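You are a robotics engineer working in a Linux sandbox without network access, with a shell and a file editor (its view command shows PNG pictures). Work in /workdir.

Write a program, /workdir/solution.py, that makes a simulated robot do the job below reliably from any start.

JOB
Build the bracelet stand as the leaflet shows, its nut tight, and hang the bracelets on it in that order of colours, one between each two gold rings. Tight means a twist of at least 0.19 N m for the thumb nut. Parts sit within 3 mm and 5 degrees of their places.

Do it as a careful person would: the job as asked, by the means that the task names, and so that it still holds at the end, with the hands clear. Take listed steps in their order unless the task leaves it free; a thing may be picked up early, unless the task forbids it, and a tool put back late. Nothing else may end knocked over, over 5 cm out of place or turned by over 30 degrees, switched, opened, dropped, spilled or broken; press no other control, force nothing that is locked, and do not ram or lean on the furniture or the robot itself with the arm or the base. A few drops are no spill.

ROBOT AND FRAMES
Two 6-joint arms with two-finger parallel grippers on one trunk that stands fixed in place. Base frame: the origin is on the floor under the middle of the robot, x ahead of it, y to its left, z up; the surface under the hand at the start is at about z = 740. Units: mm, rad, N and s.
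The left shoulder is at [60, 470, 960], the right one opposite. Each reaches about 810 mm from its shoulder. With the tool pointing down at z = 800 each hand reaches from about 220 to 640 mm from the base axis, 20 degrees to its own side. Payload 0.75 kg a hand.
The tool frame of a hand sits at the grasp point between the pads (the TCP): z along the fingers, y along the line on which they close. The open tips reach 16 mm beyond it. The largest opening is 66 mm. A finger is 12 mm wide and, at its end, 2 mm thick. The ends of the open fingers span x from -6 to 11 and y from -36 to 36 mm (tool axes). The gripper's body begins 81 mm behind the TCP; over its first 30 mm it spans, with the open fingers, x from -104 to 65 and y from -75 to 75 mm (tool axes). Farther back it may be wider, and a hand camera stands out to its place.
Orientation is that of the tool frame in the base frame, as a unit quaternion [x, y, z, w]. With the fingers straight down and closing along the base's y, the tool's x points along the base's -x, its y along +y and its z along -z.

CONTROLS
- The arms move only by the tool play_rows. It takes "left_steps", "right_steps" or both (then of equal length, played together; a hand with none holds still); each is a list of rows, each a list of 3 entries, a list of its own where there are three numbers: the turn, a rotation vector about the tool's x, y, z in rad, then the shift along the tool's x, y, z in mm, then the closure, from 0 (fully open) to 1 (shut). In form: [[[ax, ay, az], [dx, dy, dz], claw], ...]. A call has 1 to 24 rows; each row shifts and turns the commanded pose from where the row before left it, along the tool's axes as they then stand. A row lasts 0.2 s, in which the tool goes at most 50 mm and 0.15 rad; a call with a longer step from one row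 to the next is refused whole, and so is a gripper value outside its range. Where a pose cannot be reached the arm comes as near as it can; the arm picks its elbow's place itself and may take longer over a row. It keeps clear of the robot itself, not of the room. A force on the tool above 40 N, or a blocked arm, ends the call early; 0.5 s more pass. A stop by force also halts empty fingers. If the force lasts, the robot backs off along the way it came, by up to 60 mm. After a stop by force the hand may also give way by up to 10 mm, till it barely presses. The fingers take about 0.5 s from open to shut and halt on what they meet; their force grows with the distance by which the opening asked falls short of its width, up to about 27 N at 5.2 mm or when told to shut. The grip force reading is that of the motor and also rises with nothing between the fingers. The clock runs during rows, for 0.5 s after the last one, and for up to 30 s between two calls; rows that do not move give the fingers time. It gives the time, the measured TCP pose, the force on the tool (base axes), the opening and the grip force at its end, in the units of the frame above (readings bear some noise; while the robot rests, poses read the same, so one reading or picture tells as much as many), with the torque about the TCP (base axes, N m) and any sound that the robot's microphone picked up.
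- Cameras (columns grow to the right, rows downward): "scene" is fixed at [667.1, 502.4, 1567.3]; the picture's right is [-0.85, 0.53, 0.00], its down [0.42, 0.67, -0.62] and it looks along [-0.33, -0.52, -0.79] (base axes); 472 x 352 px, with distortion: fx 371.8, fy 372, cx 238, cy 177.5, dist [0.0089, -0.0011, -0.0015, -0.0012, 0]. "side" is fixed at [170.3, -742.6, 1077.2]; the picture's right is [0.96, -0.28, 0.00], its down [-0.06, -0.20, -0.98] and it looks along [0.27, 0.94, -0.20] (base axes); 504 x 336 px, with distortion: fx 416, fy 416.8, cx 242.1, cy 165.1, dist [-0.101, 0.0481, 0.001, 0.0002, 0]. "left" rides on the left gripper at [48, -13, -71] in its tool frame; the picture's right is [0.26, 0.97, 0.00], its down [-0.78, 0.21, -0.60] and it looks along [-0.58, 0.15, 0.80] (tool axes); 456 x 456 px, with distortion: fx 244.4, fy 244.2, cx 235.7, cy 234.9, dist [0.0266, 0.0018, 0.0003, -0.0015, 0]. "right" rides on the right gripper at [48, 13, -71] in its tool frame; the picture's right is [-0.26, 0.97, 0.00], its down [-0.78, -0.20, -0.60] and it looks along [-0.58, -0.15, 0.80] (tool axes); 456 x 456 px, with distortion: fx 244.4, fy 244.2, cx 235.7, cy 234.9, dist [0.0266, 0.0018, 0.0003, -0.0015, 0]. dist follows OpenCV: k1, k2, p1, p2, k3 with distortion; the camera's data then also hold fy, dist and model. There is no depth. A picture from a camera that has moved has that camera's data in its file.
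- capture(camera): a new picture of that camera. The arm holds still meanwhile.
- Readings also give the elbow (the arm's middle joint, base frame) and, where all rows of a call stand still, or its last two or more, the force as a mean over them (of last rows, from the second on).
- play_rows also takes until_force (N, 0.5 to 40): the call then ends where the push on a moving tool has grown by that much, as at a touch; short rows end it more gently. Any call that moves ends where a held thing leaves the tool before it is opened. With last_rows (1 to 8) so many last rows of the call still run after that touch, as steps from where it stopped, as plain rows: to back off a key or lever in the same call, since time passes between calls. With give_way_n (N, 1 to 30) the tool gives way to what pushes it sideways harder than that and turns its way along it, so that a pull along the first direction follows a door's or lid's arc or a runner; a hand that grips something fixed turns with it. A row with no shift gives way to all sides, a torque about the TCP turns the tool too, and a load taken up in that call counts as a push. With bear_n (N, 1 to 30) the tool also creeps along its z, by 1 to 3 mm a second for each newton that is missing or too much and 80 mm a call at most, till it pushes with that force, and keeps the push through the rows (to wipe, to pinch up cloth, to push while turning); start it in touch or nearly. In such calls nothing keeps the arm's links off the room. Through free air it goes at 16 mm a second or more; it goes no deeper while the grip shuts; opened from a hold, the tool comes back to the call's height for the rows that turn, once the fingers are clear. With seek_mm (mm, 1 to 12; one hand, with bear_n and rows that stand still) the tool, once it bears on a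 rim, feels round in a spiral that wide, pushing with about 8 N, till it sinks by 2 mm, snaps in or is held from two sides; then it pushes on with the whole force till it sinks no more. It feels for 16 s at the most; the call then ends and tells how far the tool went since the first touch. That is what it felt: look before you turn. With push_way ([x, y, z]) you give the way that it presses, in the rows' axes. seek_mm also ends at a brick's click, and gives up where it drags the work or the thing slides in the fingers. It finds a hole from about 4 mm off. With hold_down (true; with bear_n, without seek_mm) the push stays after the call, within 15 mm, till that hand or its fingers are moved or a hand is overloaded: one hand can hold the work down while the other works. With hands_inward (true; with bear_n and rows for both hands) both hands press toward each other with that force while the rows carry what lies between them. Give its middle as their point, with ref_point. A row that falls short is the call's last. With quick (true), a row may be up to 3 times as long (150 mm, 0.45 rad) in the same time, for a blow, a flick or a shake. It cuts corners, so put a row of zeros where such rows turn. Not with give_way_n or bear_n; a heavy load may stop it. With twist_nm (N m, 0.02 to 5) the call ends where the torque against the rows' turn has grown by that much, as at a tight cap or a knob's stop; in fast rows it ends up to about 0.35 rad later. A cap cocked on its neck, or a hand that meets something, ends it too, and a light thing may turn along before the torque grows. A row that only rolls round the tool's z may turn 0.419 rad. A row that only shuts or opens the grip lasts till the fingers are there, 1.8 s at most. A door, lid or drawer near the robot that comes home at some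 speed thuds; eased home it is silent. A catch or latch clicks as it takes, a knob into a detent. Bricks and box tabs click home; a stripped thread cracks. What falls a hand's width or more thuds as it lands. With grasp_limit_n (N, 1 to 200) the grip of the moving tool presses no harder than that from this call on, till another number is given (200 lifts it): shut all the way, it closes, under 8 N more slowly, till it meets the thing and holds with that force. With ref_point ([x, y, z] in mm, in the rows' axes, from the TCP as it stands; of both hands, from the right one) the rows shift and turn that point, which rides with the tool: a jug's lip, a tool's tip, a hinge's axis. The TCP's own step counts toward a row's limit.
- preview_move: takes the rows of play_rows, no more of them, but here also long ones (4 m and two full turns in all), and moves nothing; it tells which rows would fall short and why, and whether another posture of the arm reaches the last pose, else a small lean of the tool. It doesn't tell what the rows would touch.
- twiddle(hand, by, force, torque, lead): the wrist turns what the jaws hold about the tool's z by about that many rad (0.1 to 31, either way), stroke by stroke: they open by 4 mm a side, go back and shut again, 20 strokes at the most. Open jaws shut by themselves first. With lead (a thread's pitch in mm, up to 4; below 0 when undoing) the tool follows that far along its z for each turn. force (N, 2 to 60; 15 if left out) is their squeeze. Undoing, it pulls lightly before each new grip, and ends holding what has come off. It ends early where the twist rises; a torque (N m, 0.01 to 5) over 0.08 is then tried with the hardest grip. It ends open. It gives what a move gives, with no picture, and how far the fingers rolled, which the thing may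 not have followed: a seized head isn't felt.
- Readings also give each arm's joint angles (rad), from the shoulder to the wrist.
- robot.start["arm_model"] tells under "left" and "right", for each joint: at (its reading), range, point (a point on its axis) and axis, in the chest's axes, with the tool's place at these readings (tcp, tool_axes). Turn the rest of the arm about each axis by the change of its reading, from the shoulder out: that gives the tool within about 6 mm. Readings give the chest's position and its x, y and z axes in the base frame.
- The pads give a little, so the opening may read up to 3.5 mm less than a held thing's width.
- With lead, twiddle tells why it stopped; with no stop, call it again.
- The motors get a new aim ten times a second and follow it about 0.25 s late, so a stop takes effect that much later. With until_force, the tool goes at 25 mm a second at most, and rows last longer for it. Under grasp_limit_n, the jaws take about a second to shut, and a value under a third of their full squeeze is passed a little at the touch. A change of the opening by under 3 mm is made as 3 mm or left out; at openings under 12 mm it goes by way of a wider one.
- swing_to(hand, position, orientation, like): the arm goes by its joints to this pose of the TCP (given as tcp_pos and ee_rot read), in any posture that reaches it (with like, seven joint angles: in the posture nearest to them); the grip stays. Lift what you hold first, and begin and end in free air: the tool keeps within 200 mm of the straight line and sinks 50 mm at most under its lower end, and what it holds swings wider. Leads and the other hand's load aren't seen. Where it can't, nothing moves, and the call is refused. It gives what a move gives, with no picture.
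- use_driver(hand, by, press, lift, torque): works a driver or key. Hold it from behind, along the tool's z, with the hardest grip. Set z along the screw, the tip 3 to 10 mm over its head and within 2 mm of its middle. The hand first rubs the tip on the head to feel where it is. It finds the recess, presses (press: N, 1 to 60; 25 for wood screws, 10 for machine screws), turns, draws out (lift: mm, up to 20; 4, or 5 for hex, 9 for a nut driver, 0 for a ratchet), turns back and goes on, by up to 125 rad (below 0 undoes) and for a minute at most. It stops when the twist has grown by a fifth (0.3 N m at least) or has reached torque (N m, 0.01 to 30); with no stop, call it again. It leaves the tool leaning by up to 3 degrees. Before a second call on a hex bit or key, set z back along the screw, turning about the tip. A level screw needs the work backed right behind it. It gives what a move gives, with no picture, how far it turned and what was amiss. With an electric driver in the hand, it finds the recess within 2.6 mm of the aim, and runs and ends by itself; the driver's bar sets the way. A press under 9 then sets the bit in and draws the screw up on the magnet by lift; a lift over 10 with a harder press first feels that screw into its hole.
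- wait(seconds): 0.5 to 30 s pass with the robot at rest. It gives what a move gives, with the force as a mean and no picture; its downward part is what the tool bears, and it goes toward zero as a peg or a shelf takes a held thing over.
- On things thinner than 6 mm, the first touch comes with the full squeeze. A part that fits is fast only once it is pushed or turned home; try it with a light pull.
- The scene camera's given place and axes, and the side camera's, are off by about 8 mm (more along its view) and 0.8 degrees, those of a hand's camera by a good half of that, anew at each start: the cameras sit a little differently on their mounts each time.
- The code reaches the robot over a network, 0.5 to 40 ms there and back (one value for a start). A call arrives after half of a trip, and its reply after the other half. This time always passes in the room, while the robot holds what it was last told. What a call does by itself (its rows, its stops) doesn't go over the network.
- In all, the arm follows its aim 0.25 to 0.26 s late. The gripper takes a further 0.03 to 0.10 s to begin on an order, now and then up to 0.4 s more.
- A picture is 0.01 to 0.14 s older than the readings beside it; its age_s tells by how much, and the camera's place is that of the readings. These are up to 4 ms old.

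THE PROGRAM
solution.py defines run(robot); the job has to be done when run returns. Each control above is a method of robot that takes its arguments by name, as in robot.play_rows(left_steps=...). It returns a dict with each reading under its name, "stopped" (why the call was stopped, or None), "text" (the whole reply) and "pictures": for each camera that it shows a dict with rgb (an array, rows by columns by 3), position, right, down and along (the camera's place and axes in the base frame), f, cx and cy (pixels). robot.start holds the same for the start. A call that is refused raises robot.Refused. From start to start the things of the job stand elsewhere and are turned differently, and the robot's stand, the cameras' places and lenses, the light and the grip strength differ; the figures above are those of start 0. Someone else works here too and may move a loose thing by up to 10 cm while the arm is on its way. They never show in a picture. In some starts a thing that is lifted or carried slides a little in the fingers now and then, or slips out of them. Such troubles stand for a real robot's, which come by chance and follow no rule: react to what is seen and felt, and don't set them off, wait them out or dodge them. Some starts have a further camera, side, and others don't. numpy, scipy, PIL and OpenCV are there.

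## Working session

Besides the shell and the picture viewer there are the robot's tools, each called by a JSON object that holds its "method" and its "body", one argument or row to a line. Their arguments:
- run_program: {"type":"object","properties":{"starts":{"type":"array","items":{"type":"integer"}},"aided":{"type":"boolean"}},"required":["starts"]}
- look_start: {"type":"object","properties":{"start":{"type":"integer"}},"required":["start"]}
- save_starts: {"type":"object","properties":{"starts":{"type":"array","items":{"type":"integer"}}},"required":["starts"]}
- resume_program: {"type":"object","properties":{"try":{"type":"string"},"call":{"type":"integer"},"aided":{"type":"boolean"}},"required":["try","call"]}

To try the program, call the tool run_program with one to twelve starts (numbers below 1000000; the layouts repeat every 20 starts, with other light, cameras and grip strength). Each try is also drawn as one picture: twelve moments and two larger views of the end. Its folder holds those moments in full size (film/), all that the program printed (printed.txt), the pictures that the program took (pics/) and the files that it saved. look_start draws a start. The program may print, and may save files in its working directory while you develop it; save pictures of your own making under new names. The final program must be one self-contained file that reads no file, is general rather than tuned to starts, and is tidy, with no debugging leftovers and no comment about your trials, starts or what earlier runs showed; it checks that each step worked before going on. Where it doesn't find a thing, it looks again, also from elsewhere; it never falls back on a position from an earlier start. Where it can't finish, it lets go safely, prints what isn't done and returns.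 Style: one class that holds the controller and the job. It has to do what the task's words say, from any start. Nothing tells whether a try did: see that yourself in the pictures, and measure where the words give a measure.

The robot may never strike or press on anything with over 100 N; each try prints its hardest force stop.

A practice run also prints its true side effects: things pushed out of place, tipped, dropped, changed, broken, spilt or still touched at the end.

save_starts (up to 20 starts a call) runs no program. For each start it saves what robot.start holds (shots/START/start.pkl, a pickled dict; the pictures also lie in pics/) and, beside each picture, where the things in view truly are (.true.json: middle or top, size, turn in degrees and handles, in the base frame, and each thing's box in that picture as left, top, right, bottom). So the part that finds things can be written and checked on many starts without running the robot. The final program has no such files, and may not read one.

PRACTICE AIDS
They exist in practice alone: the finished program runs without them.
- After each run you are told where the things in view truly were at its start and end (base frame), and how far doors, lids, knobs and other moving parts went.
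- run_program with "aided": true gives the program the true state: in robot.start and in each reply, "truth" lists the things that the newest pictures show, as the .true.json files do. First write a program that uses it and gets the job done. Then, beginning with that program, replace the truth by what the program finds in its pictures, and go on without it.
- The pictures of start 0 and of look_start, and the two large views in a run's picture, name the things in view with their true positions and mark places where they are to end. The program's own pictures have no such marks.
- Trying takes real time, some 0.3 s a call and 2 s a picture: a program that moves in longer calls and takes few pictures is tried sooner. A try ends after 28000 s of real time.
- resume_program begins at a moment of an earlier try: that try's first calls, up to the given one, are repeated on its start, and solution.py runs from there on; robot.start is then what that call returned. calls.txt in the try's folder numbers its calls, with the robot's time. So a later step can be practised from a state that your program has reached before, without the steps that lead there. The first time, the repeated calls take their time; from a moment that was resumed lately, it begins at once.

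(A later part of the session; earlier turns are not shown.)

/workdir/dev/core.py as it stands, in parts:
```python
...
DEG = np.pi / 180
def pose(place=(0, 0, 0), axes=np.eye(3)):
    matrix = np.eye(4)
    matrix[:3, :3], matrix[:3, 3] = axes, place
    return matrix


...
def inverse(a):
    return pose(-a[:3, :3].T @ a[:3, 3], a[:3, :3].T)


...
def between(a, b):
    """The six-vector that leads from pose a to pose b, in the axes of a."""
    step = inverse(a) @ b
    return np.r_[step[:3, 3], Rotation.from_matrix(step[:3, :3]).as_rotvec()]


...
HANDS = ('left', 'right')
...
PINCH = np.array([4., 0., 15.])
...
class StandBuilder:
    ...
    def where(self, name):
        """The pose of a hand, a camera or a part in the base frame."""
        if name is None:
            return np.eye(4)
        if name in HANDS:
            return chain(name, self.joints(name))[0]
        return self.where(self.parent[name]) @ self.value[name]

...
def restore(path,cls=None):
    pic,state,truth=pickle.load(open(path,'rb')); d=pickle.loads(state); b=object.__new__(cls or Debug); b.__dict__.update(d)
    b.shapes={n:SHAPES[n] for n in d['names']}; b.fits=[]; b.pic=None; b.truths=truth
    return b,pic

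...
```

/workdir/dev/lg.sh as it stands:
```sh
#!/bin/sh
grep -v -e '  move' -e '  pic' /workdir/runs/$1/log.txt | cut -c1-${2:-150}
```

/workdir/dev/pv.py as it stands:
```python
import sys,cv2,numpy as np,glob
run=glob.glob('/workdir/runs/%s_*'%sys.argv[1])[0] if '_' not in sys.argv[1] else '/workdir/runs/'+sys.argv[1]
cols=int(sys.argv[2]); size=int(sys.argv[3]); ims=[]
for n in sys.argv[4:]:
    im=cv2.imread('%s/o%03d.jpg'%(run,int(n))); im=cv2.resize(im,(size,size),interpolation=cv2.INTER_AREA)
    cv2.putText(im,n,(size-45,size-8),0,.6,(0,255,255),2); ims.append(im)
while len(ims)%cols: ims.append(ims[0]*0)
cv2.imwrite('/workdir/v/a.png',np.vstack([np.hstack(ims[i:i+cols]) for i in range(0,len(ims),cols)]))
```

{"method": "run_program", "body": {
  "starts": [2,4,5,6,7,8,9,10,11,12,13,14]
}}

```text
start 2: the program ran to its end; ended at 1377 s after 812 calls; force stops 0; side effects: none; picture: runs/035_start2/film.png
truly, at the start (base frame, mm): square post middle [538.0, -175.0, 846.0], turned -90.0 degrees; square sleeve middle [390.0, 336.0, 756.0], turned -38.0 degrees; velvet bar middle [330.0, 35.0, 780.0], turned -90.0 degrees; bead bracelet middle [427.0, 230.0, 792.0], turned -173.0 degrees; bead bracelet middle [427.0, -210.0, 792.0], turned -173.0 degrees; bead bracelet middle [427.0, -110.0, 792.0], turned -173.0 degrees; bead bracelet middle [427.0, 280.0, 792.0], turned -173.0 degrees; bead bracelet middle [427.0, 180.0, 792.0], turned -173.0 degrees; bead bracelet middle [427.0, -160.0, 792.0], turned -173.0 degrees; thumb nut middle [550.0, 249.0, 760.0], turned 124.0 degrees; bracelet board middle [435.0, 35.0, 761.0], turned -90.0 degrees; marble foot middle [495.0, 35.0, 765.0], turned -90.0 degrees; bracelet stand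 leaflet middle [721.0, -33.0, 873.0], turned -82.0 degrees
truly, at the end (base frame, mm): square post middle [494.0, 35.0, 850.0], turned -90.0 degrees; square sleeve middle [494.0, 35.0, 786.0], turned 89.0 degrees; velvet bar middle [494.0, 35.0, 913.0], turned -92.0 degrees; bead bracelet middle [497.0, 137.0, 905.0], turned -1.0 degrees; bead bracelet middle [496.0, 106.0, 905.0], turned 0.0 degrees; bead bracelet middle [495.0, 74.0, 905.0], turned 179.0 degrees; bead bracelet middle [493.0, -4.0, 905.0], turned 177.0 degrees; bead bracelet middle [492.0, -36.0, 905.0], turned -2.0 degrees; bead bracelet middle [491.0, -70.0, 905.0], turned -3.0 degrees; thumb nut middle [494.0, 35.0, 941.0], turned 149.0 degrees
[ 899.3] TROUBLE green there is no room to take the green ['hang:1705', 'fetch:1484', 'pick_up:1434', 'take:1402']
cpu 152.771543278

start 4: the program ran to its end; ended at 1269 s after 724 calls; force stops 0; side effects: none; picture: runs/035_start4/film.png
truly, at the start (base frame, mm): square post middle [538.0, -175.0, 846.0], turned -90.0 degrees; square sleeve middle [600.0, 329.0, 748.0], turned -50.0 degrees; velvet bar middle [330.0, 35.0, 780.0], turned -90.0 degrees; bead bracelet middle [427.0, 230.0, 792.0], turned -178.0 degrees; bead bracelet middle [427.0, -210.0, 792.0], turned -178.0 degrees; bead bracelet middle [427.0, -110.0, 792.0], turned -178.0 degrees; bead bracelet middle [427.0, 280.0, 792.0], turned -178.0 degrees; bead bracelet middle [427.0, 180.0, 792.0], turned -178.0 degrees; bead bracelet middle [427.0, -160.0, 792.0], turned -178.0 degrees; thumb nut middle [527.0, 241.0, 760.0], turned -166.0 degrees; bracelet board middle [435.0, 35.0, 761.0], turned -90.0 degrees; marble foot middle [495.0, 35.0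, 765.0], turned -90.0 degrees; bracelet stand leaflet middle [733.0, 8.0, 873.0], turned -101.0 degrees; polish bottle middle [545.0, -610.0, 781.0], turned -90.0 degrees
truly, at the end (base frame, mm): square post middle [495.0, 35.0, 850.0], turned -91.0 degrees; square sleeve middle [495.0, 35.0, 786.0], turned -1.0 degrees; velvet bar middle [495.0, 35.0, 913.0], turned -89.0 degrees; bead bracelet middle [493.0, 139.0, 905.0], turned 3.0 degrees; bead bracelet middle [495.0, 106.0, 905.0], turned 0.0 degrees; bead bracelet middle [495.0, 75.0, 905.0], turned 4.0 degrees; bead bracelet middle [495.0, -4.0, 905.0], turned 180.0 degrees; bead bracelet middle [495.0, -36.0, 905.0], turned 0.0 degrees; bead bracelet middle [497.0, -69.0, 905.0], turned 0.0 degrees; thumb nut middle [495.0, 35.0, 941.0], turned -120.0 degrees
cpu 140.67156470700002

start 5: the program ran to its end; ended at 1231 s after 692 calls; force stops 0; side effects: none; picture: runs/035_start5/film.png
truly, at the start (base frame, mm): square post middle [638.0, -175.0, 846.0], turned -90.0 degrees; square sleeve middle [564.0, 356.0, 748.0], turned 64.0 degrees; velvet bar middle [430.0, 35.0, 780.0], turned -90.0 degrees; bead bracelet middle [527.0, 230.0, 792.0], turned -178.0 degrees; bead bracelet middle [527.0, -210.0, 792.0], turned -178.0 degrees; bead bracelet middle [527.0, -110.0, 792.0], turned -178.0 degrees; bead bracelet middle [527.0, 280.0, 792.0], turned -178.0 degrees; bead bracelet middle [527.0, 180.0, 792.0], turned -178.0 degrees; bead bracelet middle [527.0, -160.0, 792.0], turned -178.0 degrees; thumb nut middle [635.0, 260.0, 760.0], turned 90.0 degrees; bracelet board middle [535.0, 35.0, 761.0], turned -90.0 degrees; marble foot middle [595.0, 35.0, 765.0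], turned -90.0 degrees
truly, at the end (base frame, mm): square post middle [595.0, 35.0, 850.0], turned -91.0 degrees; square sleeve middle [595.0, 36.0, 786.0], turned 89.0 degrees; velvet bar middle [595.0, 35.0, 913.0], turned -90.0 degrees; bead bracelet middle [595.0, 139.0, 905.0], turned 0.0 degrees; bead bracelet middle [595.0, 106.0, 905.0], turned -179.0 degrees; bead bracelet middle [595.0, 75.0, 905.0], turned -179.0 degrees; bead bracelet middle [595.0, -3.0, 905.0], turned 180.0 degrees; bead bracelet middle [595.0, -35.0, 905.0], turned 179.0 degrees; bead bracelet middle [596.0, -67.0, 905.0], turned 1.0 degrees; thumb nut middle [595.0, 35.0, 941.0], turned 132.0 degrees
cpu 114.373582189

start 6: the program ran to its end; ended at 1141 s after 632 calls; force stops 0; side effects: none; picture: runs/035_start6/film.png
truly, at the start (base frame, mm): square post middle [538.0, -125.0, 846.0], turned -90.0 degrees; square sleeve middle [586.0, -31.0, 755.0], turned -93.0 degrees; velvet bar middle [330.0, 85.0, 780.0], turned -90.0 degrees; bead bracelet middle [427.0, 280.0, 792.0], turned 179.0 degrees; bead bracelet middle [427.0, -160.0, 792.0], turned 179.0 degrees; bead bracelet middle [427.0, -60.0, 792.0], turned 179.0 degrees; bead bracelet middle [427.0, 330.0, 792.0], turned 179.0 degrees; bead bracelet middle [427.0, 230.0, 792.0], turned 179.0 degrees; bead bracelet middle [427.0, -110.0, 792.0], turned 179.0 degrees; thumb nut middle [535.0, 310.0, 760.0], turned 90.0 degrees; bracelet board middle [435.0, 85.0, 761.0], turned -90.0 degrees; marble foot middle [495.0, 85.0, 765.0], turned -90.0 degrees; bracelet stand leaflet middle [719.0, 97.0, 873.0], turned -90.0 degrees
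truly, at the end (base frame, mm): square post middle [495.0, 85.0, 850.0], turned -90.0 degrees; square sleeve middle [495.0, 85.0, 786.0], turned -90.0 degrees; velvet bar middle [495.0, 85.0, 913.0], turned -91.0 degrees; bead bracelet middle [498.0, 188.0, 905.0], turned 0.0 degrees; bead bracelet middle [496.0, 155.0, 905.0], turned 2.0 degrees; bead bracelet middle [496.0, 123.0, 905.0], turned -1.0 degrees; bead bracelet middle [494.0, 47.0, 905.0], turned -1.0 degrees; bead bracelet middle [494.0, 15.0, 905.0], turned -1.0 degrees; bead bracelet middle [494.0, -17.0, 905.0], turned -2.0 degrees; thumb nut middle [495.0, 85.0, 941.0], turned 107.0 degrees; oil vial middle [445.0, -595.0, 774.0], turned -90.0 degrees; bracelet board middle [435.0, 85.0, 761.0], turned -90.0 degrees; polish bottle middle [545.0, -560.0, 781.0], turned -90.0 degrees; marble foot middle [495.0, 85.0, 765.0], turned -90.0 degrees
cpu 117.45739689

start 7: the program ran to its end; ended at 1302 s after 727 calls; force stops 0; side effects: none; picture: runs/035_start7/film.png
truly, at the start (base frame, mm): square post middle [588.0, -125.0, 846.0], turned -90.0 degrees; square sleeve middle [634.0, 311.0, 756.0], turned -90.0 degrees; velvet bar middle [380.0, 85.0, 780.0], turned -90.0 degrees; bead bracelet middle [477.0, 280.0, 792.0], turned -173.0 degrees; bead bracelet middle [477.0, -160.0, 792.0], turned -173.0 degrees; bead bracelet middle [477.0, -60.0, 792.0], turned -173.0 degrees; bead bracelet middle [477.0, 330.0, 792.0], turned -173.0 degrees; bead bracelet middle [477.0, 230.0, 792.0], turned -173.0 degrees; bead bracelet middle [477.0, -110.0, 792.0], turned -173.0 degrees; thumb nut middle [578.0, 330.0, 760.0], turned 36.0 degrees; bracelet board middle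 [485.0, 85.0, 761.0], turned -90.0 degrees; marble foot middle [545.0, 85.0, 765.0], turned -90.0 degrees; bracelet stand leaflet middle [774.0, 140.0, 873.0], turned -91.0 degrees
truly, at the end (base frame, mm): square post middle [542.0, 85.0, 850.0], turned -94.0 degrees; square sleeve middle [542.0, 85.0, 786.0], turned -94.0 degrees; velvet bar middle [542.0, 85.0, 913.0], turned -91.0 degrees; bead bracelet middle [544.0, 186.0, 905.0], turned -1.0 degrees; bead bracelet middle [545.0, 154.0, 905.0], turned 178.0 degrees; bead bracelet middle [544.0, 123.0, 905.0], turned -2.0 degrees; bead bracelet middle [541.0, 47.0, 905.0], turned -1.0 degrees; bead bracelet middle [541.0, 14.0, 905.0], turned -8.0 degrees; bead bracelet middle [540.0, -19.0, 905.0], turned -2.0 degrees; thumb nut middle [542.0, 85.0, 941.0], turned 49.0 degrees; oil vial middle [495.0, -595.0, 774.0], turned -90.0 degrees; bracelet board middle [485.0, 85.0, 761.0], turned -90.0 degrees
[ 893.0] TROUBLE green there is no room to take the green ['hang:1705', 'fetch:1484', 'pick_up:1434', 'take:1402']
cpu 128.977320698

start 8: the program ran to its end; ended at 125 s after 78 calls; force stops 0; side effects: tbar post is still touched; picture: runs/035_start8/film.png
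truly, at the start (base frame, mm): square post middle [538.0, -175.0, 846.0], turned -90.0 degrees; square sleeve middle [576.0, 343.0, 754.0], turned 151.0 degrees; velvet bar middle [330.0, 35.0, 780.0], turned -90.0 degrees; bead bracelet middle [427.0, 230.0, 792.0], turned -174.0 degrees; bead bracelet middle [427.0, -210.0, 792.0], turned -174.0 degrees; bead bracelet middle [427.0, -110.0, 792.0], turned -174.0 degrees; bead bracelet middle [427.0, 280.0, 792.0], turned -174.0 degrees; bead bracelet middle [427.0, 180.0, 792.0], turned -174.0 degrees; bead bracelet middle [427.0, -160.0, 792.0], turned -174.0 degrees; thumb nut middle [535.0, 260.0, 760.0], turned 90.0 degrees; bracelet board middle [435.0, 35.0, 761.0], turned -90.0 degrees; marble foot middle [495.0, 35.0, 765.0], turned -90.0 degrees; bracelet stand leaflet middle [731.0, 43.0, 873.0], turned -95.0 degrees
truly, at the end (base frame, mm): square post middle [496.0, 36.0, 854.0], turned -90.0 degrees; square sleeve middle [576.0, 343.0, 754.0], turned 151.0 degrees; velvet bar middle [330.0, 35.0, 780.0], turned -90.0 degrees; bead bracelet middle [427.0, 230.0, 792.0], turned -93.0 degrees; bead bracelet middle [427.0, -210.0, 792.0], turned -93.0 degrees; bead bracelet middle [427.0, -110.0, 792.0], turned -93.0 degrees; bead bracelet middle [427.0, 280.0, 792.0], turned -93.0 degrees; bead bracelet middle [427.0, 180.0, 792.0], turned -93.0 degrees; bead bracelet middle [427.0, -160.0, 792.0], turned -93.0 degrees; thumb nut middle [535.0, 260.0, 760.0], turned 90.0 degrees; marble foot middle [495.0, 35.0, 765.0], turned -90.0 degrees; bracelet board middle [435.0, 35.0, 761.0], turned -90.0 degrees; bracelet stand leaflet middle [731.0, 43.0, 873.0], turned -95.0 degrees
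[  75.6] TROUBLE post the board is not where it was ['mount:1557', 'bring:1547', 'watch:1380', 'look:1836', 'look:961']
[ 106.8] TROUBLE post the board is not where it was ['mount:1557', 'bring:1552', 'insert:1519', 'watch:1380', 'look:1836', 'look:961']
[ 114.5] TROUBLE post the board is not where it was ['mount:1564', 'watch:1380', 'look:1836', 'look:961']
[ 120.0] TROUBLE post the board is not where it was ['mount:1557', 'bring:1547', 'watch:1380', 'look:1836', 'look:961']
[ 125.0] TROUBLE post the board is not where it was ['mount:1557', 'bring:1547', 'watch:1380', 'look:1836', 'look:961']
FAILED Lost('the board is not where it was') ['trial:1867', '<lambda>:1880', 'work:1740', 'steps:1771', 'mount:1557', 'bring:1547', 'watch:1380', 'look:1836', 'look:961']
cpu 24.766202316999998

start 9: the program ran to its end; ended at 1351 s after 802 calls; force stops 0; side effects: none; picture: runs/035_start9/film.png
truly, at the start (base frame, mm): square post middle [588.0, -175.0, 846.0], turned -90.0 degrees; square sleeve middle [463.0, 138.0, 760.0], turned 78.0 degrees; velvet bar middle [380.0, 35.0, 780.0], turned -90.0 degrees; bead bracelet middle [477.0, 230.0, 792.0], turned -175.0 degrees; bead bracelet middle [477.0, -210.0, 792.0], turned -175.0 degrees; bead bracelet middle [477.0, -110.0, 792.0], turned -175.0 degrees; bead bracelet middle [477.0, 280.0, 792.0], turned -175.0 degrees; bead bracelet middle [477.0, 180.0, 792.0], turned -175.0 degrees; bead bracelet middle [477.0, -160.0, 792.0], turned -175.0 degrees; thumb nut middle [572.0, 267.0, 760.0], turned -85.0 degrees; bracelet board middle [485.0, 35.0, 761.0], turned -90.0 degrees; marble foot middle [545.0, 35.0, 765.0], turned -90.0 degrees; bracelet stand leaflet middle [771.0, 33.0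, 873.0], turned -93.0 degrees
truly, at the end (base frame, mm): square post middle [545.0, 35.0, 850.0], turned -91.0 degrees; square sleeve middle [545.0, 35.0, 786.0], turned -1.0 degrees; velvet bar middle [545.0, 35.0, 913.0], turned -91.0 degrees; bead bracelet middle [546.0, 138.0, 905.0], turned 2.0 degrees; bead bracelet middle [546.0, 106.0, 905.0], turned 179.0 degrees; bead bracelet middle [545.0, 74.0, 905.0], turned -180.0 degrees; bead bracelet middle [545.0, -4.0, 905.0], turned 178.0 degrees; bead bracelet middle [544.0, -34.0, 905.0], turned 179.0 degrees; bead bracelet middle [544.0, -69.0, 905.0], turned -3.0 degrees; thumb nut middle [545.0, 35.0, 941.0], turned -16.0 degrees
[1061.3] TROUBLE blue the board is not where it was ['hang:1705', 'fetch:1495', 'hand_over:1447', 'take:1400', 'watch:1380', 'look:1836', 'look:961']
cpu 142.511995507

start 10: the program ran to its end; ended at 1349 s after 739 calls; force stops 0; side effects: none; picture: runs/035_start10/film.png
truly, at the start (base frame, mm): square post middle [538.0, -175.0, 846.0], turned -90.0 degrees; square sleeve middle [523.0, -130.0, 760.0], turned -167.0 degrees; velvet bar middle [330.0, 35.0, 780.0], turned -90.0 degrees; bead bracelet middle [427.0, 230.0, 792.0], turned -90.0 degrees; bead bracelet middle [427.0, -210.0, 792.0], turned -91.0 degrees; bead bracelet middle [427.0, -110.0, 792.0], turned -91.0 degrees; bead bracelet middle [427.0, 280.0, 792.0], turned -90.0 degrees; bead bracelet middle [427.0, 180.0, 792.0], turned -90.0 degrees; bead bracelet middle [427.0, -160.0, 792.0], turned -91.0 degrees; thumb nut middle [543.0, 244.0, 760.0], turned 48.0 degrees; bracelet board middle [435.0, 35.0, 761.0], turned -90.0 degrees; marble foot middle [495.0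, 35.0, 765.0], turned -90.0 degrees; bracelet stand leaflet middle [732.0, 46.0, 873.0], turned -99.0 degrees
truly, at the end (base frame, mm): square post middle [495.0, 35.0, 850.0], turned -90.0 degrees; square sleeve middle [495.0, 35.0, 786.0], turned -90.0 degrees; velvet bar middle [495.0, 35.0, 913.0], turned -90.0 degrees; bead bracelet middle [496.0, 138.0, 905.0], turned 1.0 degrees; bead bracelet middle [495.0, 105.0, 905.0], turned 178.0 degrees; bead bracelet middle [495.0, 74.0, 905.0], turned 2.0 degrees; bead bracelet middle [495.0, -3.0, 905.0], turned 178.0 degrees; bead bracelet middle [494.0, -36.0, 905.0], turned 177.0 degrees; bead bracelet middle [495.0, -67.0, 905.0], turned -1.0 degrees; thumb nut middle [495.0, 35.0, 941.0], turned 107.0 degrees
[ 354.0] TROUBLE nut the nut is not where it was ['start_nut:1593', 'bring:1540', 'fetch:1484', 'pick_up:1434', 'take:1400', 'watch:1382']
[ 861.0] TROUBLE green there is no room to take the green ['hang:1705', 'fetch:1484', 'pick_up:1434', 'take:1402']
cpu 146.033269652

start 11: the program ran to its end; ended at 1214 s after 672 calls; force stops 0; side effects: none; picture: runs/035_start11/film.png
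truly, at the start (base frame, mm): square post middle [538.0, -175.0, 846.0], turned -90.0 degrees; square sleeve middle [427.0, 324.0, 760.0], turned -13.0 degrees; velvet bar middle [330.0, 35.0, 780.0], turned -90.0 degrees; bead bracelet middle [427.0, 230.0, 792.0], turned -171.0 degrees; bead bracelet middle [427.0, -210.0, 792.0], turned -171.0 degrees; bead bracelet middle [427.0, -110.0, 792.0], turned -171.0 degrees; bead bracelet middle [427.0, 280.0, 792.0], turned -171.0 degrees; bead bracelet middle [427.0, 180.0, 792.0], turned -171.0 degrees; bead bracelet middle [427.0, -160.0, 792.0], turned -171.0 degrees; thumb nut middle [546.0, 260.0, 760.0], turned -81.0 degrees; bracelet board middle [435.0, 35.0, 761.0], turned -90.0 degrees; marble foot middle [495.0, 35.0, 765.0], turned -90.0 degrees; bracelet stand leaflet middle [732.0, 117.0, 873.0], turned -84.0 degrees
truly, at the end (base frame, mm): square post middle [495.0, 35.0, 850.0], turned -91.0 degrees; square sleeve middle [495.0, 35.0, 786.0], turned 89.0 degrees; velvet bar middle [495.0, 35.0, 913.0], turned -89.0 degrees; bead bracelet middle [493.0, 140.0, 905.0], turned 3.0 degrees; bead bracelet middle [494.0, 107.0, 905.0], turned -178.0 degrees; bead bracelet middle [495.0, 75.0, 905.0], turned 1.0 degrees; bead bracelet middle [496.0, -4.0, 905.0], turned 180.0 degrees; bead bracelet middle [495.0, -36.0, 905.0], turned 0.0 degrees; bead bracelet middle [496.0, -68.0, 905.0], turned -1.0 degrees; thumb nut middle [495.0, 35.0, 941.0], turned -44.0 degrees; oil vial middle [445.0, -645.0, 774.0], turned -90.0 degrees
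[ 733.5] TROUBLE green there is no room to take the green ['hang:1705', 'fetch:1484', 'pick_up:1434', 'take:1402']
cpu 127.532016249

start 12: the program ran to its end; ended at 112 s after 78 calls; force stops 0; side effects: tbar post is still touched; picture: runs/035_start12/film.png
truly, at the start (base frame, mm): square post middle [538.0, -175.0, 846.0], turned -90.0 degrees; square sleeve middle [304.0, 223.0, 760.0], turned -95.0 degrees; velvet bar middle [330.0, 35.0, 780.0], turned -90.0 degrees; bead bracelet middle [427.0, 230.0, 792.0], turned -171.0 degrees; bead bracelet middle [427.0, -210.0, 792.0], turned -171.0 degrees; bead bracelet middle [427.0, -110.0, 792.0], turned -171.0 degrees; bead bracelet middle [427.0, 280.0, 792.0], turned -171.0 degrees; bead bracelet middle [427.0, 180.0, 792.0], turned -171.0 degrees; bead bracelet middle [427.0, -160.0, 792.0], turned -171.0 degrees; thumb nut middle [520.0, 263.0, 760.0], turned 146.0 degrees; bracelet board middle [435.0, 35.0, 761.0], turned -90.0 degrees; marble foot middle [495.0, 35.0, 765.0], turned -90.0 degrees; bracelet stand leaflet middle [731.0, 85.0, 873.0], turned -98.0 degrees
truly, at the end (base frame, mm): square post middle [495.0, 35.0, 851.0], turned -90.0 degrees; square sleeve middle [304.0, 223.0, 760.0], turned -95.0 degrees; velvet bar middle [330.0, 35.0, 780.0], turned -90.0 degrees; bead bracelet middle [427.0, 231.0, 792.0], turned -90.0 degrees; bead bracelet middle [427.0, -209.0, 792.0], turned -90.0 degrees; bead bracelet middle [427.0, -109.0, 792.0], turned -90.0 degrees; bead bracelet middle [427.0, 281.0, 792.0], turned -90.0 degrees; bead bracelet middle [427.0, 181.0, 792.0], turned -90.0 degrees; bead bracelet middle [427.0, -159.0, 792.0], turned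 -90.0 degrees; marble foot middle [495.0, 35.0, 765.0], turned -90.0 degrees; bracelet board middle [435.0, 35.0, 761.0], turned -90.0 degrees; bracelet stand leaflet middle [731.0, 85.0, 873.0], turned -98.0 degrees
[  89.6] TROUBLE post the board is not where it was ['mount:1564', 'watch:1380', 'look:1836', 'look:961']
[  96.0] TROUBLE post the board is not where it was ['mount:1564', 'watch:1380', 'look:1836', 'look:961']
[ 100.7] TROUBLE post the board is not where it was ['mount:1557', 'bring:1547', 'watch:1380', 'look:1836', 'look:961']
[ 107.3] TROUBLE post the board is not where it was ['mount:1564', 'watch:1380', 'look:1836', 'look:961']
[ 111.8] TROUBLE post the board is not where it was ['mount:1557', 'bring:1547', 'watch:1380', 'look:1836', 'look:961']
FAILED Lost('the board is not where it was') ['trial:1867', '<lambda>:1880', 'work:1740', 'steps:1771', 'mount:1557', 'bring:1547', 'watch:1380', 'look:1836', 'look:961']
cpu 22.042829368

start 13: the program ran to its end; ended at 1283 s after 745 calls; force stops 0; side effects: none; picture: runs/035_start13/film.png
truly, at the start (base frame, mm): square post middle [538.0, -175.0, 846.0], turned -90.0 degrees; square sleeve middle [514.0, 320.0, 760.0], turned -81.0 degrees; velvet bar middle [330.0, 35.0, 780.0], turned -90.0 degrees; bead bracelet middle [427.0, 230.0, 792.0], turned -172.0 degrees; bead bracelet middle [427.0, -210.0, 792.0], turned -172.0 degrees; bead bracelet middle [427.0, -110.0, 792.0], turned -172.0 degrees; bead bracelet middle [427.0, 280.0, 792.0], turned -172.0 degrees; bead bracelet middle [427.0, 180.0, 792.0], turned -172.0 degrees; bead bracelet middle [427.0, -160.0, 792.0], turned -172.0 degrees; thumb nut middle [535.0, 260.0, 760.0], turned 90.0 degrees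; bracelet board middle [435.0, 35.0, 761.0], turned -90.0 degrees; marble foot middle [495.0, 35.0, 765.0], turned -90.0 degrees
truly, at the end (base frame, mm): square post middle [495.0, 35.0, 850.0], turned -91.0 degrees; square sleeve middle [494.0, 35.0, 786.0], turned -1.0 degrees; velvet bar middle [495.0, 35.0, 913.0], turned -88.0 degrees; bead bracelet middle [491.0, 137.0, 905.0], turned 3.0 degrees; bead bracelet middle [492.0, 107.0, 905.0], turned 0.0 degrees; bead bracelet middle [494.0, 74.0, 905.0], turned 0.0 degrees; bead bracelet middle [496.0, -5.0, 905.0], turned -179.0 degrees; bead bracelet middle [497.0, -36.0, 905.0], turned -177.0 degrees; bead bracelet middle [498.0, -70.0, 905.0], turned 0.0 degrees; thumb nut middle [495.0, 35.0, 941.0], turned 121.0 degrees; oil vial middle [445.0, -645.0, 774.0], turned -90.0 degrees
[ 793.9] TROUBLE green there is no room to take the green ['hang:1705', 'fetch:1484', 'pick_up:1434', 'take:1402']
cpu 137.037232851

start 14: the program ran to its end; ended at 1176 s after 658 calls; force stops 0; side effects: none; picture: runs/035_start14/film.png
truly, at the start (base frame, mm): square post middle [538.0, -175.0, 846.0], turned -90.0 degrees; square sleeve middle [583.0, 50.0, 757.0], turned -139.0 degrees; velvet bar middle [330.0, 35.0, 780.0], turned -90.0 degrees; bead bracelet middle [427.0, 230.0, 792.0], turned -177.0 degrees; bead bracelet middle [427.0, -210.0, 792.0], turned -177.0 degrees; bead bracelet middle [427.0, -110.0, 792.0], turned -177.0 degrees; bead bracelet middle [427.0, 280.0, 792.0], turned -177.0 degrees; bead bracelet middle [427.0, 180.0, 792.0], turned -177.0 degrees; bead bracelet middle [427.0, -160.0, 792.0], turned -177.0 degrees; thumb nut middle [535.0,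 260.0, 760.0], turned 90.0 degrees; bracelet board middle [435.0, 35.0, 761.0], turned -90.0 degrees; marble foot middle [495.0, 35.0, 765.0], turned -90.0 degrees
truly, at the end (base frame, mm): square post middle [495.0, 35.0, 850.0], turned -90.0 degrees; square sleeve middle [495.0, 35.0, 786.0], turned 179.0 degrees; velvet bar middle [495.0, 35.0, 913.0], turned -88.0 degrees; bead bracelet middle [490.0, 139.0, 905.0], turned 3.0 degrees; bead bracelet middle [492.0, 106.0, 905.0], turned 1.0 degrees; bead bracelet middle [494.0, 74.0, 905.0], turned -176.0 degrees; bead bracelet middle [496.0, -5.0, 905.0], turned -178.0 degrees; bead bracelet middle [497.0, -35.0, 905.0], turned -176.0 degrees; bead bracelet middle [499.0, -70.0, 905.0], turned 0.0 degrees; thumb nut middle [495.0, 35.0, 941.0], turned 124.0 degrees; oil vial middle [445.0, -645.0, 774.0], turned -90.0 degrees
[ 708.7] TROUBLE green there is no room to take the green ['hang:1705', 'fetch:1484', 'pick_up:1434', 'take:1402']
cpu 123.127586316
```

```bash
cd /workdir; for r in runs/035_*; do echo $r $(stat -c %y $r/o001.jpg | cut -c12-19) $(stat -c %y $r/moves.pkl | cut -c12-19) $(ls $r/o*.jpg | wc -l); done; grep -h -B1 -A1 -m2 'TROUBLE' runs/035_start8/log.txt runs/035_start12/log.txt runs/035_start9/log.txt | cut -c1-260; grep -h TEXT runs/035_*/log.txt | cut -c18-100 | sed 's/row [0-9]*//' | sort | uniq -c
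```

```text
runs/035_start10 01:46:34 02:09:48 299
runs/035_start11 01:46:33 02:07:20 275
runs/035_start12 01:46:48 01:49:15 42
runs/035_start13 01:46:44 02:10:30 315
runs/035_start14 01:46:49 02:07:21 269
runs/035_start2 01:46:22 02:11:11 353
runs/035_start4 01:46:21 02:08:44 299
runs/035_start5 01:46:22 02:07:11 297
runs/035_start6 01:46:34 02:06:22 262
runs/035_start7 01:46:22 02:08:21 299
runs/035_start8 01:46:32 01:49:10 41
runs/035_start9 01:46:47 02:10:21 342
[  75.6] OBSERVER [447.4  58.7 868.4] [ 6.6 -2.4 -7.1]
[  75.6] TROUBLE post the board is not where it was ['mount:1557', 'bring:1547', 'watch:1380', 'look:1836', 'look:961']
[  75.6]   pic 14 left  board:0.38/27/0,0 foot:0.81/105/12,12 post:0.77/125/5,5 post:0.80/123/6,6 foot:0.83/107/4,4 board:0.43/34/0,0
--
[ 106.8]   move r 18 [496.  26. 842.] e [ 2.  3. -1. -3. -3.  2.] [-0.4  0.3 -2. ] F [-7.2, -4.7, 1.1]
[ 106.8] TROUBLE post the board is not where it was ['mount:1557', 'bring:1552', 'insert:1519', 'watch:1380', 'look:1836', 'look:961']
[ 106.8]   pic 33 left  board:0.38/28/0,0 foot:0.80/92/2,2 post:0.82/131/1,1 post:0.82/132/0,0 foot:0.84/93/1,1 board:0.40/30/0,0
--
[  89.6]   move r 6 [493.  27. 829.] e [  1.   0.  -4. -10.  -1.  14.] [-0.   0.2 -0.1] F [-6.2, -5.1, 2.8]
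[  89.6] TROUBLE post the board is not where it was ['mount:1564', 'watch:1380', 'look:1836', 'look:961']
[  89.6]   pic 30 left  board:0.33/19/0,0 foot:0.71/77/1,1 post:0.76/113/3,3 post:0.77/115/0,0 foot:0.74/76/1,1 board:0.31/18/0,0 board:0.38/22/0,0 foot:0.72/78/0,0 post:0.77/115/1,1
--
[  96.0]   move r 2 [494.  28. 829.] e [-0. -2. -0. -1. -0.  4.] [0.2 0.1 1. ] F [-4.4, -4.9, 4.4]
[  96.0] TROUBLE post the board is not where it was ['mount:1564', 'watch:1380', 'look:1836', 'look:961']
[  96.0]   pic 34 left  board:0.32/20/0,0 foot:0.73/80/3,3 post:0.75/112/0,0 post:0.75/113/0,0 foot:0.77/78/0,0 board:0.34/21/0,0 board:0.37/24/0,0 foot:0.73/80/1,1 post:0.75/113/0,0
--
[1061.3]   move r 23 [ 368.  -89. 1004.] e [  5. -13.   2.   1. -14.  18.] [-1.3  1.4  3.1] F [-2.2, -1.2, 0.6]
[1061.3] TROUBLE blue the board is not where it was ['hang:1705', 'fetch:1495', 'hand_over:1447', 'take:1400', 'watch:1380', 'look:1836', 'look:961']
[1061.3]   pic 278 right board:0.37/31/0,0 bar:0.57/18/1,1 blue:0.62/56/1,1 blue:0.62/56/1,1 bar:0.56/17/0,0 board:0.38/33/0,0 board:0.40/34/0,0 bar:0.57/18/0,0 blue:0.63/56/0,0 blue:0.62/56/0,0 bar:0.56/17/0,0 board:0.44/38/0,0
      1 topped in  (left hand): the held thing left the tool; the commanded pose is n
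      4 topped in  (left hand): the torque grew by the amount asked; the commanded po
      5 topped in  (left hand): the torque grew by the amount asked; the commanded pos
```

```bash
cd /workdir; python dev/pv.py 035_start8 1 600 14; cp v/a.png v/b1.png; python dev/pv.py 035_start12 1 600 30; cp v/a.png v/b2.png; python dev/pv.py 035_start9 1 600 278; python -c "
import cv2,numpy as np
cv2.imwrite('v/a.png',np.hstack([cv2.imread('v/'+f) for f in ('b1.png','b2.png','a.png')]))"
```

```text
(no output)
```

View /workdir/v/a.png

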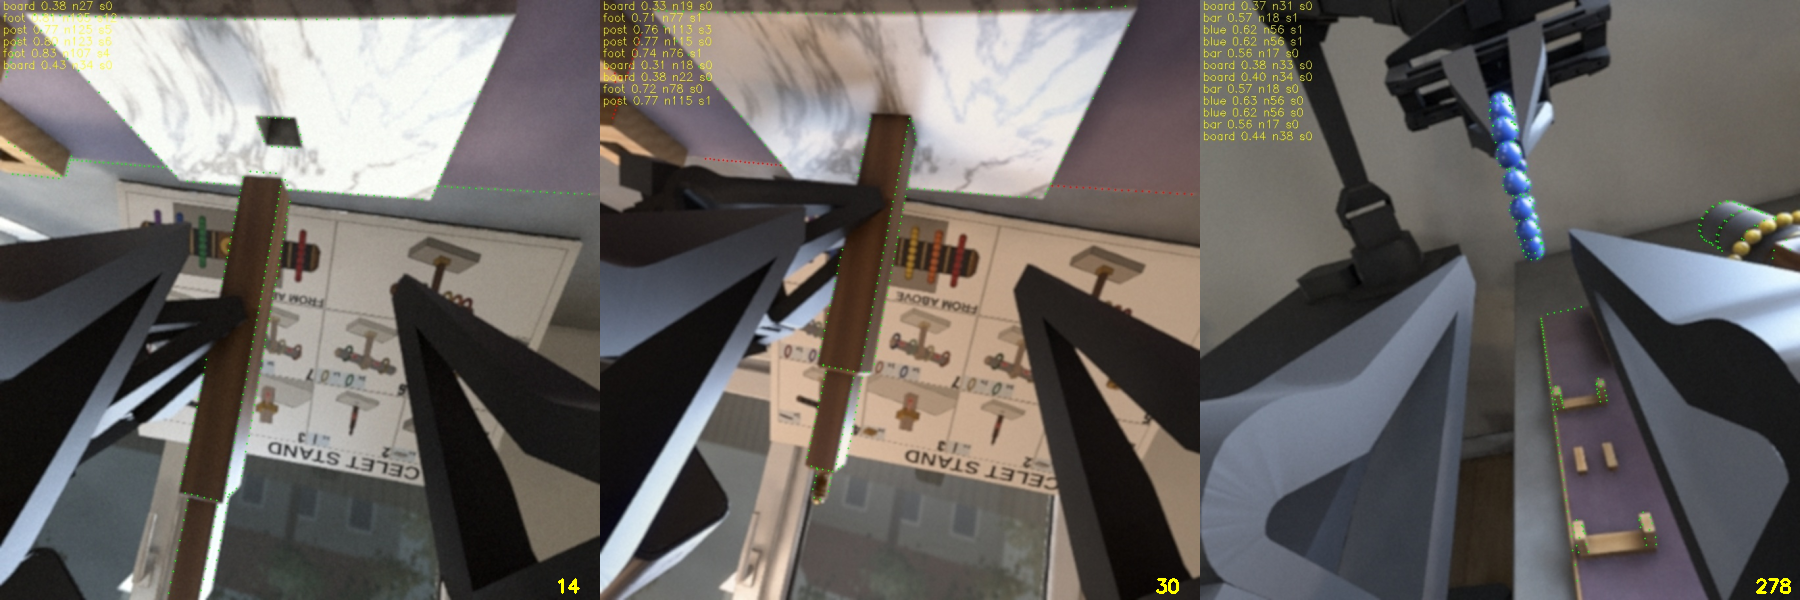

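```bash
cd /workdir; for s in 2 4 5 6 7 9 10 11 13 14; do echo "== $s strokes $(grep -c stroke runs/035_start$s/log.txt) $(grep -m1 STROKE runs/035_start$s/log.txt | cut -c10-)"; grep -e stroke -e SQUEEZE runs/035_start$s/log.txt | tail -2 | cut -c10-150; grep -e ASKEW runs/035_start$s/log.txt | cut -c16-150 | tr '\n' ' '; echo; grep CHECK runs/035_start$s/log.txt | cut -c10-60; done
```

```text
== 2 strokes 20 STROKE left 25 -90 50
stroke [-0.52, 0.4, 27.84] [-0.52, -0.2, 134.7, 0.08, -0.12, -1.67] 0.0 [-0.04, 0.0, -0.01] True True
SQUEEZE [0.19, 0.02, 0.15] [-0.01, 0.01, 0.44] 25.1 24.1
[-1.98, -0.42, 134.54, 0.17, -0.52, -2.42] [-2.01, -0.66, 134.53, 0.07, -0.46, -0.73] [-2.21, -0.62, 134.55, 0.01, -0.63, -1.32] [-2.14, -0.64, 134.6, 0.04, -0.59, -0.84] [-1.93, -0.68, 134.65, 0.04, -0.4, -0.9] 
CHECK [-0.65, 0.22, 134.94, 0.03, -0.36, -0.52] [ar
== 4 strokes 20 STROKE left 25 -90 50
stroke [-0.33, 0.22, 27.8] [-0.48, -0.15, 134.73, 0.09, -0.13, 1.91] 25.1 [-0.13, -0.21, -0.06] True True
SQUEEZE [0.06, 0.01, 0.04] [0.04, 0.06, 0.17] 25.7 21.1
[-0.23, 0.11, 134.39, -0.02, -0.02, 0.78] 
CHECK [-0.46, 0.08, 134.99, 0.04, -0.25, 0.77] [arr
== 5 strokes 24 STROKE left 5 -85 56
stroke [-0.2, -0.0, 27.87] [-1.42, 0.2, 134.82, -0.06, -0.48, 0.9] 25.7 [0.04, 0.05, -0.02] True True
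SQUEEZE [-0.08, -0.07, -0.05] [0.06, -0.03, 0.21] 25.5 32.8
[0.08, 0.14, 135.02, 0.03, 0.11, -0.19] 
CHECK [-0.15, 0.3, 134.94, -0.01, -0.09, 0.09] [arr
== 6 strokes 19 STROKE left 40 -75 50
stroke [-0.44, -0.13, 27.53] [-0.07, 0.44, 134.88, -0.19, -0.03, -0.82] 24.9 [0.2, -0.03, 0.12] True True
SQUEEZE [0.16, 0.04, 0.12] [0.13, 0.04, 0.3] 25.8 33.0
[0.44, 0.19, 134.82, -0.05, 0.2, -2.52] [0.8, 0.28, 134.83, -0.02, 0.37, -0.33] 
CHECK [-0.36, 0.64, 134.98, -0.19, -0.22, -0.73] [a
== 7 strokes 21 STROKE left 30 -85 50
stroke [-0.26, -0.17, 27.78] [-1.84, 0.19, 134.82, 0.05, -0.62, 0.12] 25.8 [-0.17, -0.1, -0.06] True True
SQUEEZE [0.13, -0.07, 0.08] [0.15, 0.11, 0.46] 25.6 32.4
[-2.07, -0.06, 134.51, 0.06, -0.67, 2.05] [-0.99, 0.05, 134.56, 0.03, -0.19, -0.04] 
CHECK [-0.8, 0.38, 135.03, -0.03, -0.19, 1.76] [arr
== 9 strokes 20 STROKE left 15 -100 50
stroke [-0.52, -0.01, 27.73] [0.02, -0.18, 135.08, 0.07, 0.02, -0.67] 24.8 [-0.18, -0.11, -0.04] True True
SQUEEZE [-0.22, -0.04, -0.09] [0.13, 0.06, 0.22] 24.8 32.1
[0.32, -0.26, 134.85, 0.08, 0.13, -1.11] 
CHECK [-0.32, 0.4, 135.03, -0.07, -0.21, -1.18] [ar
== 10 strokes 20 STROKE left 25 -90 50
stroke [-0.33, 0.34, 27.92] [-0.6, -0.25, 134.98, 0.09, -0.15, -0.24] 24.8 [-0.15, -0.14, -0.08] True True
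SQUEEZE [-0.05, -0.08, -0.1] [0.11, 0.07, 0.41] 24.8 31.8
[-0.26, 0.14, 134.69, -0.02, 0.04, 0.03] 
CHECK [-0.18, 0.4, 135.25, -0.06, -0.09, -0.06] [ar
== 11 strokes 20 STROKE left 25 -90 50
stroke [-0.62, -0.04, 27.97] [-1.38, 0.38, 135.23, -0.11, -0.45, 1.65] 25.3 [-0.1, -0.14, -0.02] True True
SQUEEZE [-0.02, -0.01, -0.06] [0.02, 0.1, 0.25] 25.3 33.2
[-0.4, 0.14, 135.15, -0.0, -0.02, 0.34] 
CHECK [-0.43, -0.19, 134.93, 0.08, -0.26, 0.63] [ar
== 13 strokes 20 STROKE left 25 -90 50
stroke [-0.52, -0.06, 27.83] [-0.37, 1.66, 135.14, -0.58, -0.07, 1.78] 25.2 [-0.21, -0.07, -0.02] True True
SQUEEZE [-0.03, -0.13, -0.06] [0.03, 0.06, 0.35] 25.9 28.1
[-0.54, 0.25, 135.11, -0.06, -0.08, 1.96] 
CHECK [-0.62, -0.28, 135.22, 0.11, -0.25, 1.7] [arr
== 14 strokes 19 STROKE left 25 -90 50
stroke [-0.42, 0.05, 28.04] [0.35, 0.06, 135.18, -0.02, 0.16, 2.83] 24.8 [-0.14, -0.07, 0.07] True True
SQUEEZE [0.07, 0.1, 0.13] [0.08, -0.03, 0.31] 25.9 32.7
[0.21, 0.23, 135.26, -0.06, 0.17, 2.21] 
CHECK [-0.11, -0.17, 134.93, 0.02, -0.21, 2.04] [ar
```

```bash
cd /workdir; dev/lg.sh 035_start7 | awk '/MARK nut5/,0' | grep -v -e MARK -e TURN | cut -c1-140; for s in 2 4 5 6 7 9 10 11 13 14; do echo "$s: $(grep -e PICK -e PUT -e 'NO OBS' runs/035_start$s/log.txt | sed 's/^\[[ 0-9.]*\] //' | awk '{if($1=="PICK")printf "%s %s%s | ",substr($2,1,3),substr($3,1,1),$4; else printf "%s ",$1}')  pecks $(grep -c PECK runs/035_start$s/log.txt)"; done
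```

```text
[ 878.4] PICK green left 3.9 [ 8.1 -0.  -5.8] [-8.0, 245.0, 40.0, 0.0, 0.0, 0.0]
[ 893.0] TROUBLE green there is no room to take the green ['hang:1705', 'fetch:1484', 'pick_up:1434', 'take:1402']
[ 896.4] PICK green left 3.9 [ 7.  -0.1 -7.1] [-8.84, 246.26, 39.47, -1.15, -8.56, 0.62]
[ 949.9] HUNG green True [-0.9  1.   0.3] [-0.02, -0.36, 134.77, -0.07, 0.15, 0.78]
[ 949.9] PICK yellow left 9.7 [ 8.1 -0.  -5.8] [-8.0, -145.0, 40.0, 0.0, 0.0, 0.0]
[1006.5] HUNG yellow True [-0.5 -1.   0.4] [0.27, -0.44, 134.87, 0.24, 0.19, 1.25]
[1006.5] PICK blue left 3.0 [ 9.5 -0.  -3. ] [-8.0, 145.0, 40.0, 0.0, 0.0, 0.0]
[1062.0] HUNG blue True [-0.1  0.8 -0.1] [-0.42, -2.14, 134.99, 0.56, -0.06, 0.36]
[1062.0] PICK orange right -4.9 [ 8.1 -0.  -5.8] [-8.0, -245.0, 40.0, 0.0, 0.0, 0.0]
[1103.5] OVER orange 11.7 [-0.  -9.   4.4]
[1162.7] HUNG orange True [ 0.4 -1.5 -0.1] [-0.53, -0.53, 134.94, 0.33, -0.19, 1.99]
[1162.7] PICK purple right 13.2 [ 9.5 -0.  -3. ] [-8.0, -195.0, 40.0, 0.0, 0.0, 0.0]
[1222.5] HUNG purple True [-0.1 -0.9 -0.2] [-0.87, 0.5, 134.87, -0.23, -0.27, 0.36]
[1222.5] PICK red left 12.8 [ 8.1 -0.  -5.8] [-8.0, 195.0, 40.0, 0.0, 0.0, 0.0]
[1271.6] HUNG red True [-0.2 -2.4 -0.2] [-1.73, -0.12, 134.98, 0.03, -0.64, 2.81]
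[1289.7] CHECK [-0.8, 0.38, 135.03, -0.03, -0.19, 1.76] [array([-0.3,  0.9, -0.4]), array([ 0.5, -1.2, -0.7]), array([ 0.3,  0.7, -0.6]), ar
2: pos r12.4 | sle l-8.5 | PUT sle l6.6 | bar l9.4 | nut l9.1 | gre l-5.4 | gre l-5.6 | yel r-5.4 | blu l-5.5 | ora r-5.6 | pur r13.3 | red l13.2 |   pecks 5
4: pos r12.1 | sle l-11.1 | PUT sle l11.8 | bar l9.5 | nut l9.2 | gre l-5.7 | yel r-5.4 | blu l-5.5 | ora r-5.6 | pur r13.3 | red l13.2 |   pecks 4
5: pos r7.2 | sle l5.6 | bar l0.2 | nut l-5.9 | gre l-5.0 | yel r-5.0 | blu l-5.0 | ora r-5.0 | pur r13.1 | red l13.3 |   pecks 5
6: pos r9.9 | sle r-19.6 | bar l9.5 | nut l9.2 | gre l11.3 | yel l12.9 | blu l12.1 | ora r-5.5 | pur r13.4 | red l12.8 |   pecks 4
7: pos r6.9 | sle l4.7 | PUT sle l6.2 | bar l9.5 | nut l9.4 | gre l3.9 | gre l3.9 | yel l9.7 | blu l3.0 | ora r-4.9 | pur r13.2 | red l12.8 |   pecks 5
9: pos r4.6 | sle l-9.0 | PUT sle l9.5 | bar l9.5 | nut l9.2 | gre l-5.0 | yel r-5.0 | blu l-4.9 | ora r-5.0 | pur r13.1 | red l13.2 |   pecks 6
10: pos r12.3 | sle r-8.7 | PUT sle r7.8 | bar l9.5 | nut l9.4 | nut l9.4 | gre l-5.7 | gre l-5.6 | yel r-5.4 | blu l-5.5 | ora r-5.6 | pur r13.3 | red l13.2 |   pecks 4
11: pos r12.0 | sle l11.4 | bar l9.4 | nut l9.4 | gre l-5.6 | gre l-5.4 | yel r-5.4 | blu l-5.5 | ora r-5.6 | pur r13.3 | red l13.2 |   pecks 4
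13: pos r11.9 | sle l11.4 | bar l9.5 | nut l9.5 | gre l-5.7 | gre l-5.5 | yel r-5.4 | blu l-5.5 | ora r-5.6 | pur r13.3 | red l13.2 |   pecks 6
14: pos r12.0 | sle l-5.1 | bar l9.4 | nut l9.3 | gre l-5.7 | gre l-5.5 | yel r-5.4 | blu l-5.5 | ora r-5.6 | pur r13.3 | red l13.2 |   pecks 4
```

```bash
cd /workdir; cat > dev/sur.py <<'E'
import sys,re,glob
for run in sorted(glob.glob('/workdir/runs/%s_*'%sys.argv[1])):
    out=[]; ctx=''
    for l in open(run+'/log.txt'):
        w=l[9:].split()
        if not w: continue
        if w[0]=='pic':
            for n,s,c,a,b in re.findall(r'(\w+):([\d.]+)/(\d+)/(\d+),(\d+)',l):
                if int(a)>int(sys.argv[2]): out.append('%s%s %s %s>%s(%s)'%(w[1],w[2][0],n,a,b,ctx))
        elif w[0].isupper() and w[0] not in('TEXT',): ctx=w[0][:4].lower()
    print(run[-11:],'; '.join(out))
E
python dev/sur.py 035 70; ls runs | tr '\n' ' '
```

```text
035_start10 98r bar 150>11(peck)
035_start11 22l post 90>9(peck)
035_start12 
035_start13 36l post 82>8(hove); 224r green 73>3(turn); 243l yellow 104>2(turn); 262r blue 85>3(turn); 282l orange 422>11(turn)
035_start14 65l bar 250>1(turn); 217r blue 144>3(turn)
/035_start2 116l bar 121>16(seat)
/035_start4 
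/035_start5 44l sleeve 212>2(turn); 89l bar 133>9(peck); 226l yellow 101>2(turn); 257r orange 161>1(turn); 265l orange 232>4(turn)
/035_start6 22l post 333>24(peck)
/035_start7 20l post 71>4(hove); 44l sleeve 128>5(turn); 107l nut 115>1(turn)
/035_start8 
/035_start9 
002_start1 018_start3 019_start16 020_start16 021_start3 022_start3 023_start3 024_start3 025_start3 026_start3 027_start3 028_start3 029_start16 029_start3 030_start0 030_start1 030_start16 030_start3 031_start3 032_start3 033_start6 034_start0 034_start1 034_start16 034_start3 035_start10 035_start11 035_start12 035_start13 035_start14 035_start2 035_start4 035_start5 035_start6 035_start7 035_start8 035_start9 
```

```bash
cd /workdir; cat > dev/t8.py <<'E'
exec(open('/workdir/dev/core.py').read())
U=np.array([1,1,1,DEG,DEG,DEG])
for s,n,name in [(13,224,'green'),(13,243,'yellow'),(13,262,'blue'),(13,282,'orange'),(14,65,'bar'),(14,217,'blue'),(5,44,'sleeve'),(5,226,'yellow'),(5,257,'orange'),(5,265,'orange'),(7,44,'sleeve'),(7,107,'nut')]:
    b,pic=restore('/workdir/runs/035_start%d/p%03d.pkl'%(s,n)); b2,_=restore('/workdir/runs/035_start%d/p%03d.pkl'%(s,n+1)); h=b.parent[name]
    if h not in HANDS or b2.parent[name]!=h: print(s,n,name,h,b2.parent[name]); continue
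    D=pose(-PINCH)@b2.value[name]@inverse(b.value[name])@pose(PINCH)
    print(s,n,name,h,pic['camera'],(between(np.eye(4),D)/U).round(1),'down in tool',(-b.where(h)[2,:3]*10).round())
E
python dev/t8.py
```

```text
13 224 green right right camera [ 0.3  0.4 -0.1 -0.2  2.8 -0.6] down in tool [10. -0. -0.]
13 243 yellow left left camera [ 0.3 -0.2 -0.5  0.1  3.8  0. ] down in tool [10. -0.  0.]
13 262 blue right right camera [ 0.  -0.3 -0.3  0.6  4.   0. ] down in tool [10.  0.  0.]
13 282 orange left left camera [ 0.7  0.  -0.3 -0.6  9.1 -0.7] down in tool [10. -0.  0.]
14 65 bar left left camera [ 0.3  0.1  0.3 -1.   2.7  0.3] down in tool [-0. -5.  9.]
14 217 blue right right camera [ 0.4  0.1 -0.4  0.5  5.   0.2] down in tool [10.  0. -0.]
5 44 sleeve left left camera [ 2.2 -0.   2.1  0.3  3.4  0.2] down in tool [ 8. -0.  6.]
5 226 yellow left left camera [-0.2  0.1 -0.4  0.3 -3.6  0.3] down in tool [10.  0. -0.]
5 257 orange right right camera [ 0.2  0.1  0.2  0.1  4.8 -0. ] down in tool [9. 0. 4.]
5 265 orange left left camera [-0.6  0.1  0.1  0.3 -5.7  0.2] down in tool [10.  0.  0.]
7 44 sleeve left left camera [2.1 0.1 3.1 0.6 7.6 0.1] down in tool [8. 0. 6.]
7 107 nut left left camera [ 2.3  0.2 -0.7 -0.1  0.8 -0. ] down in tool [ 7. -0.  7.]
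```

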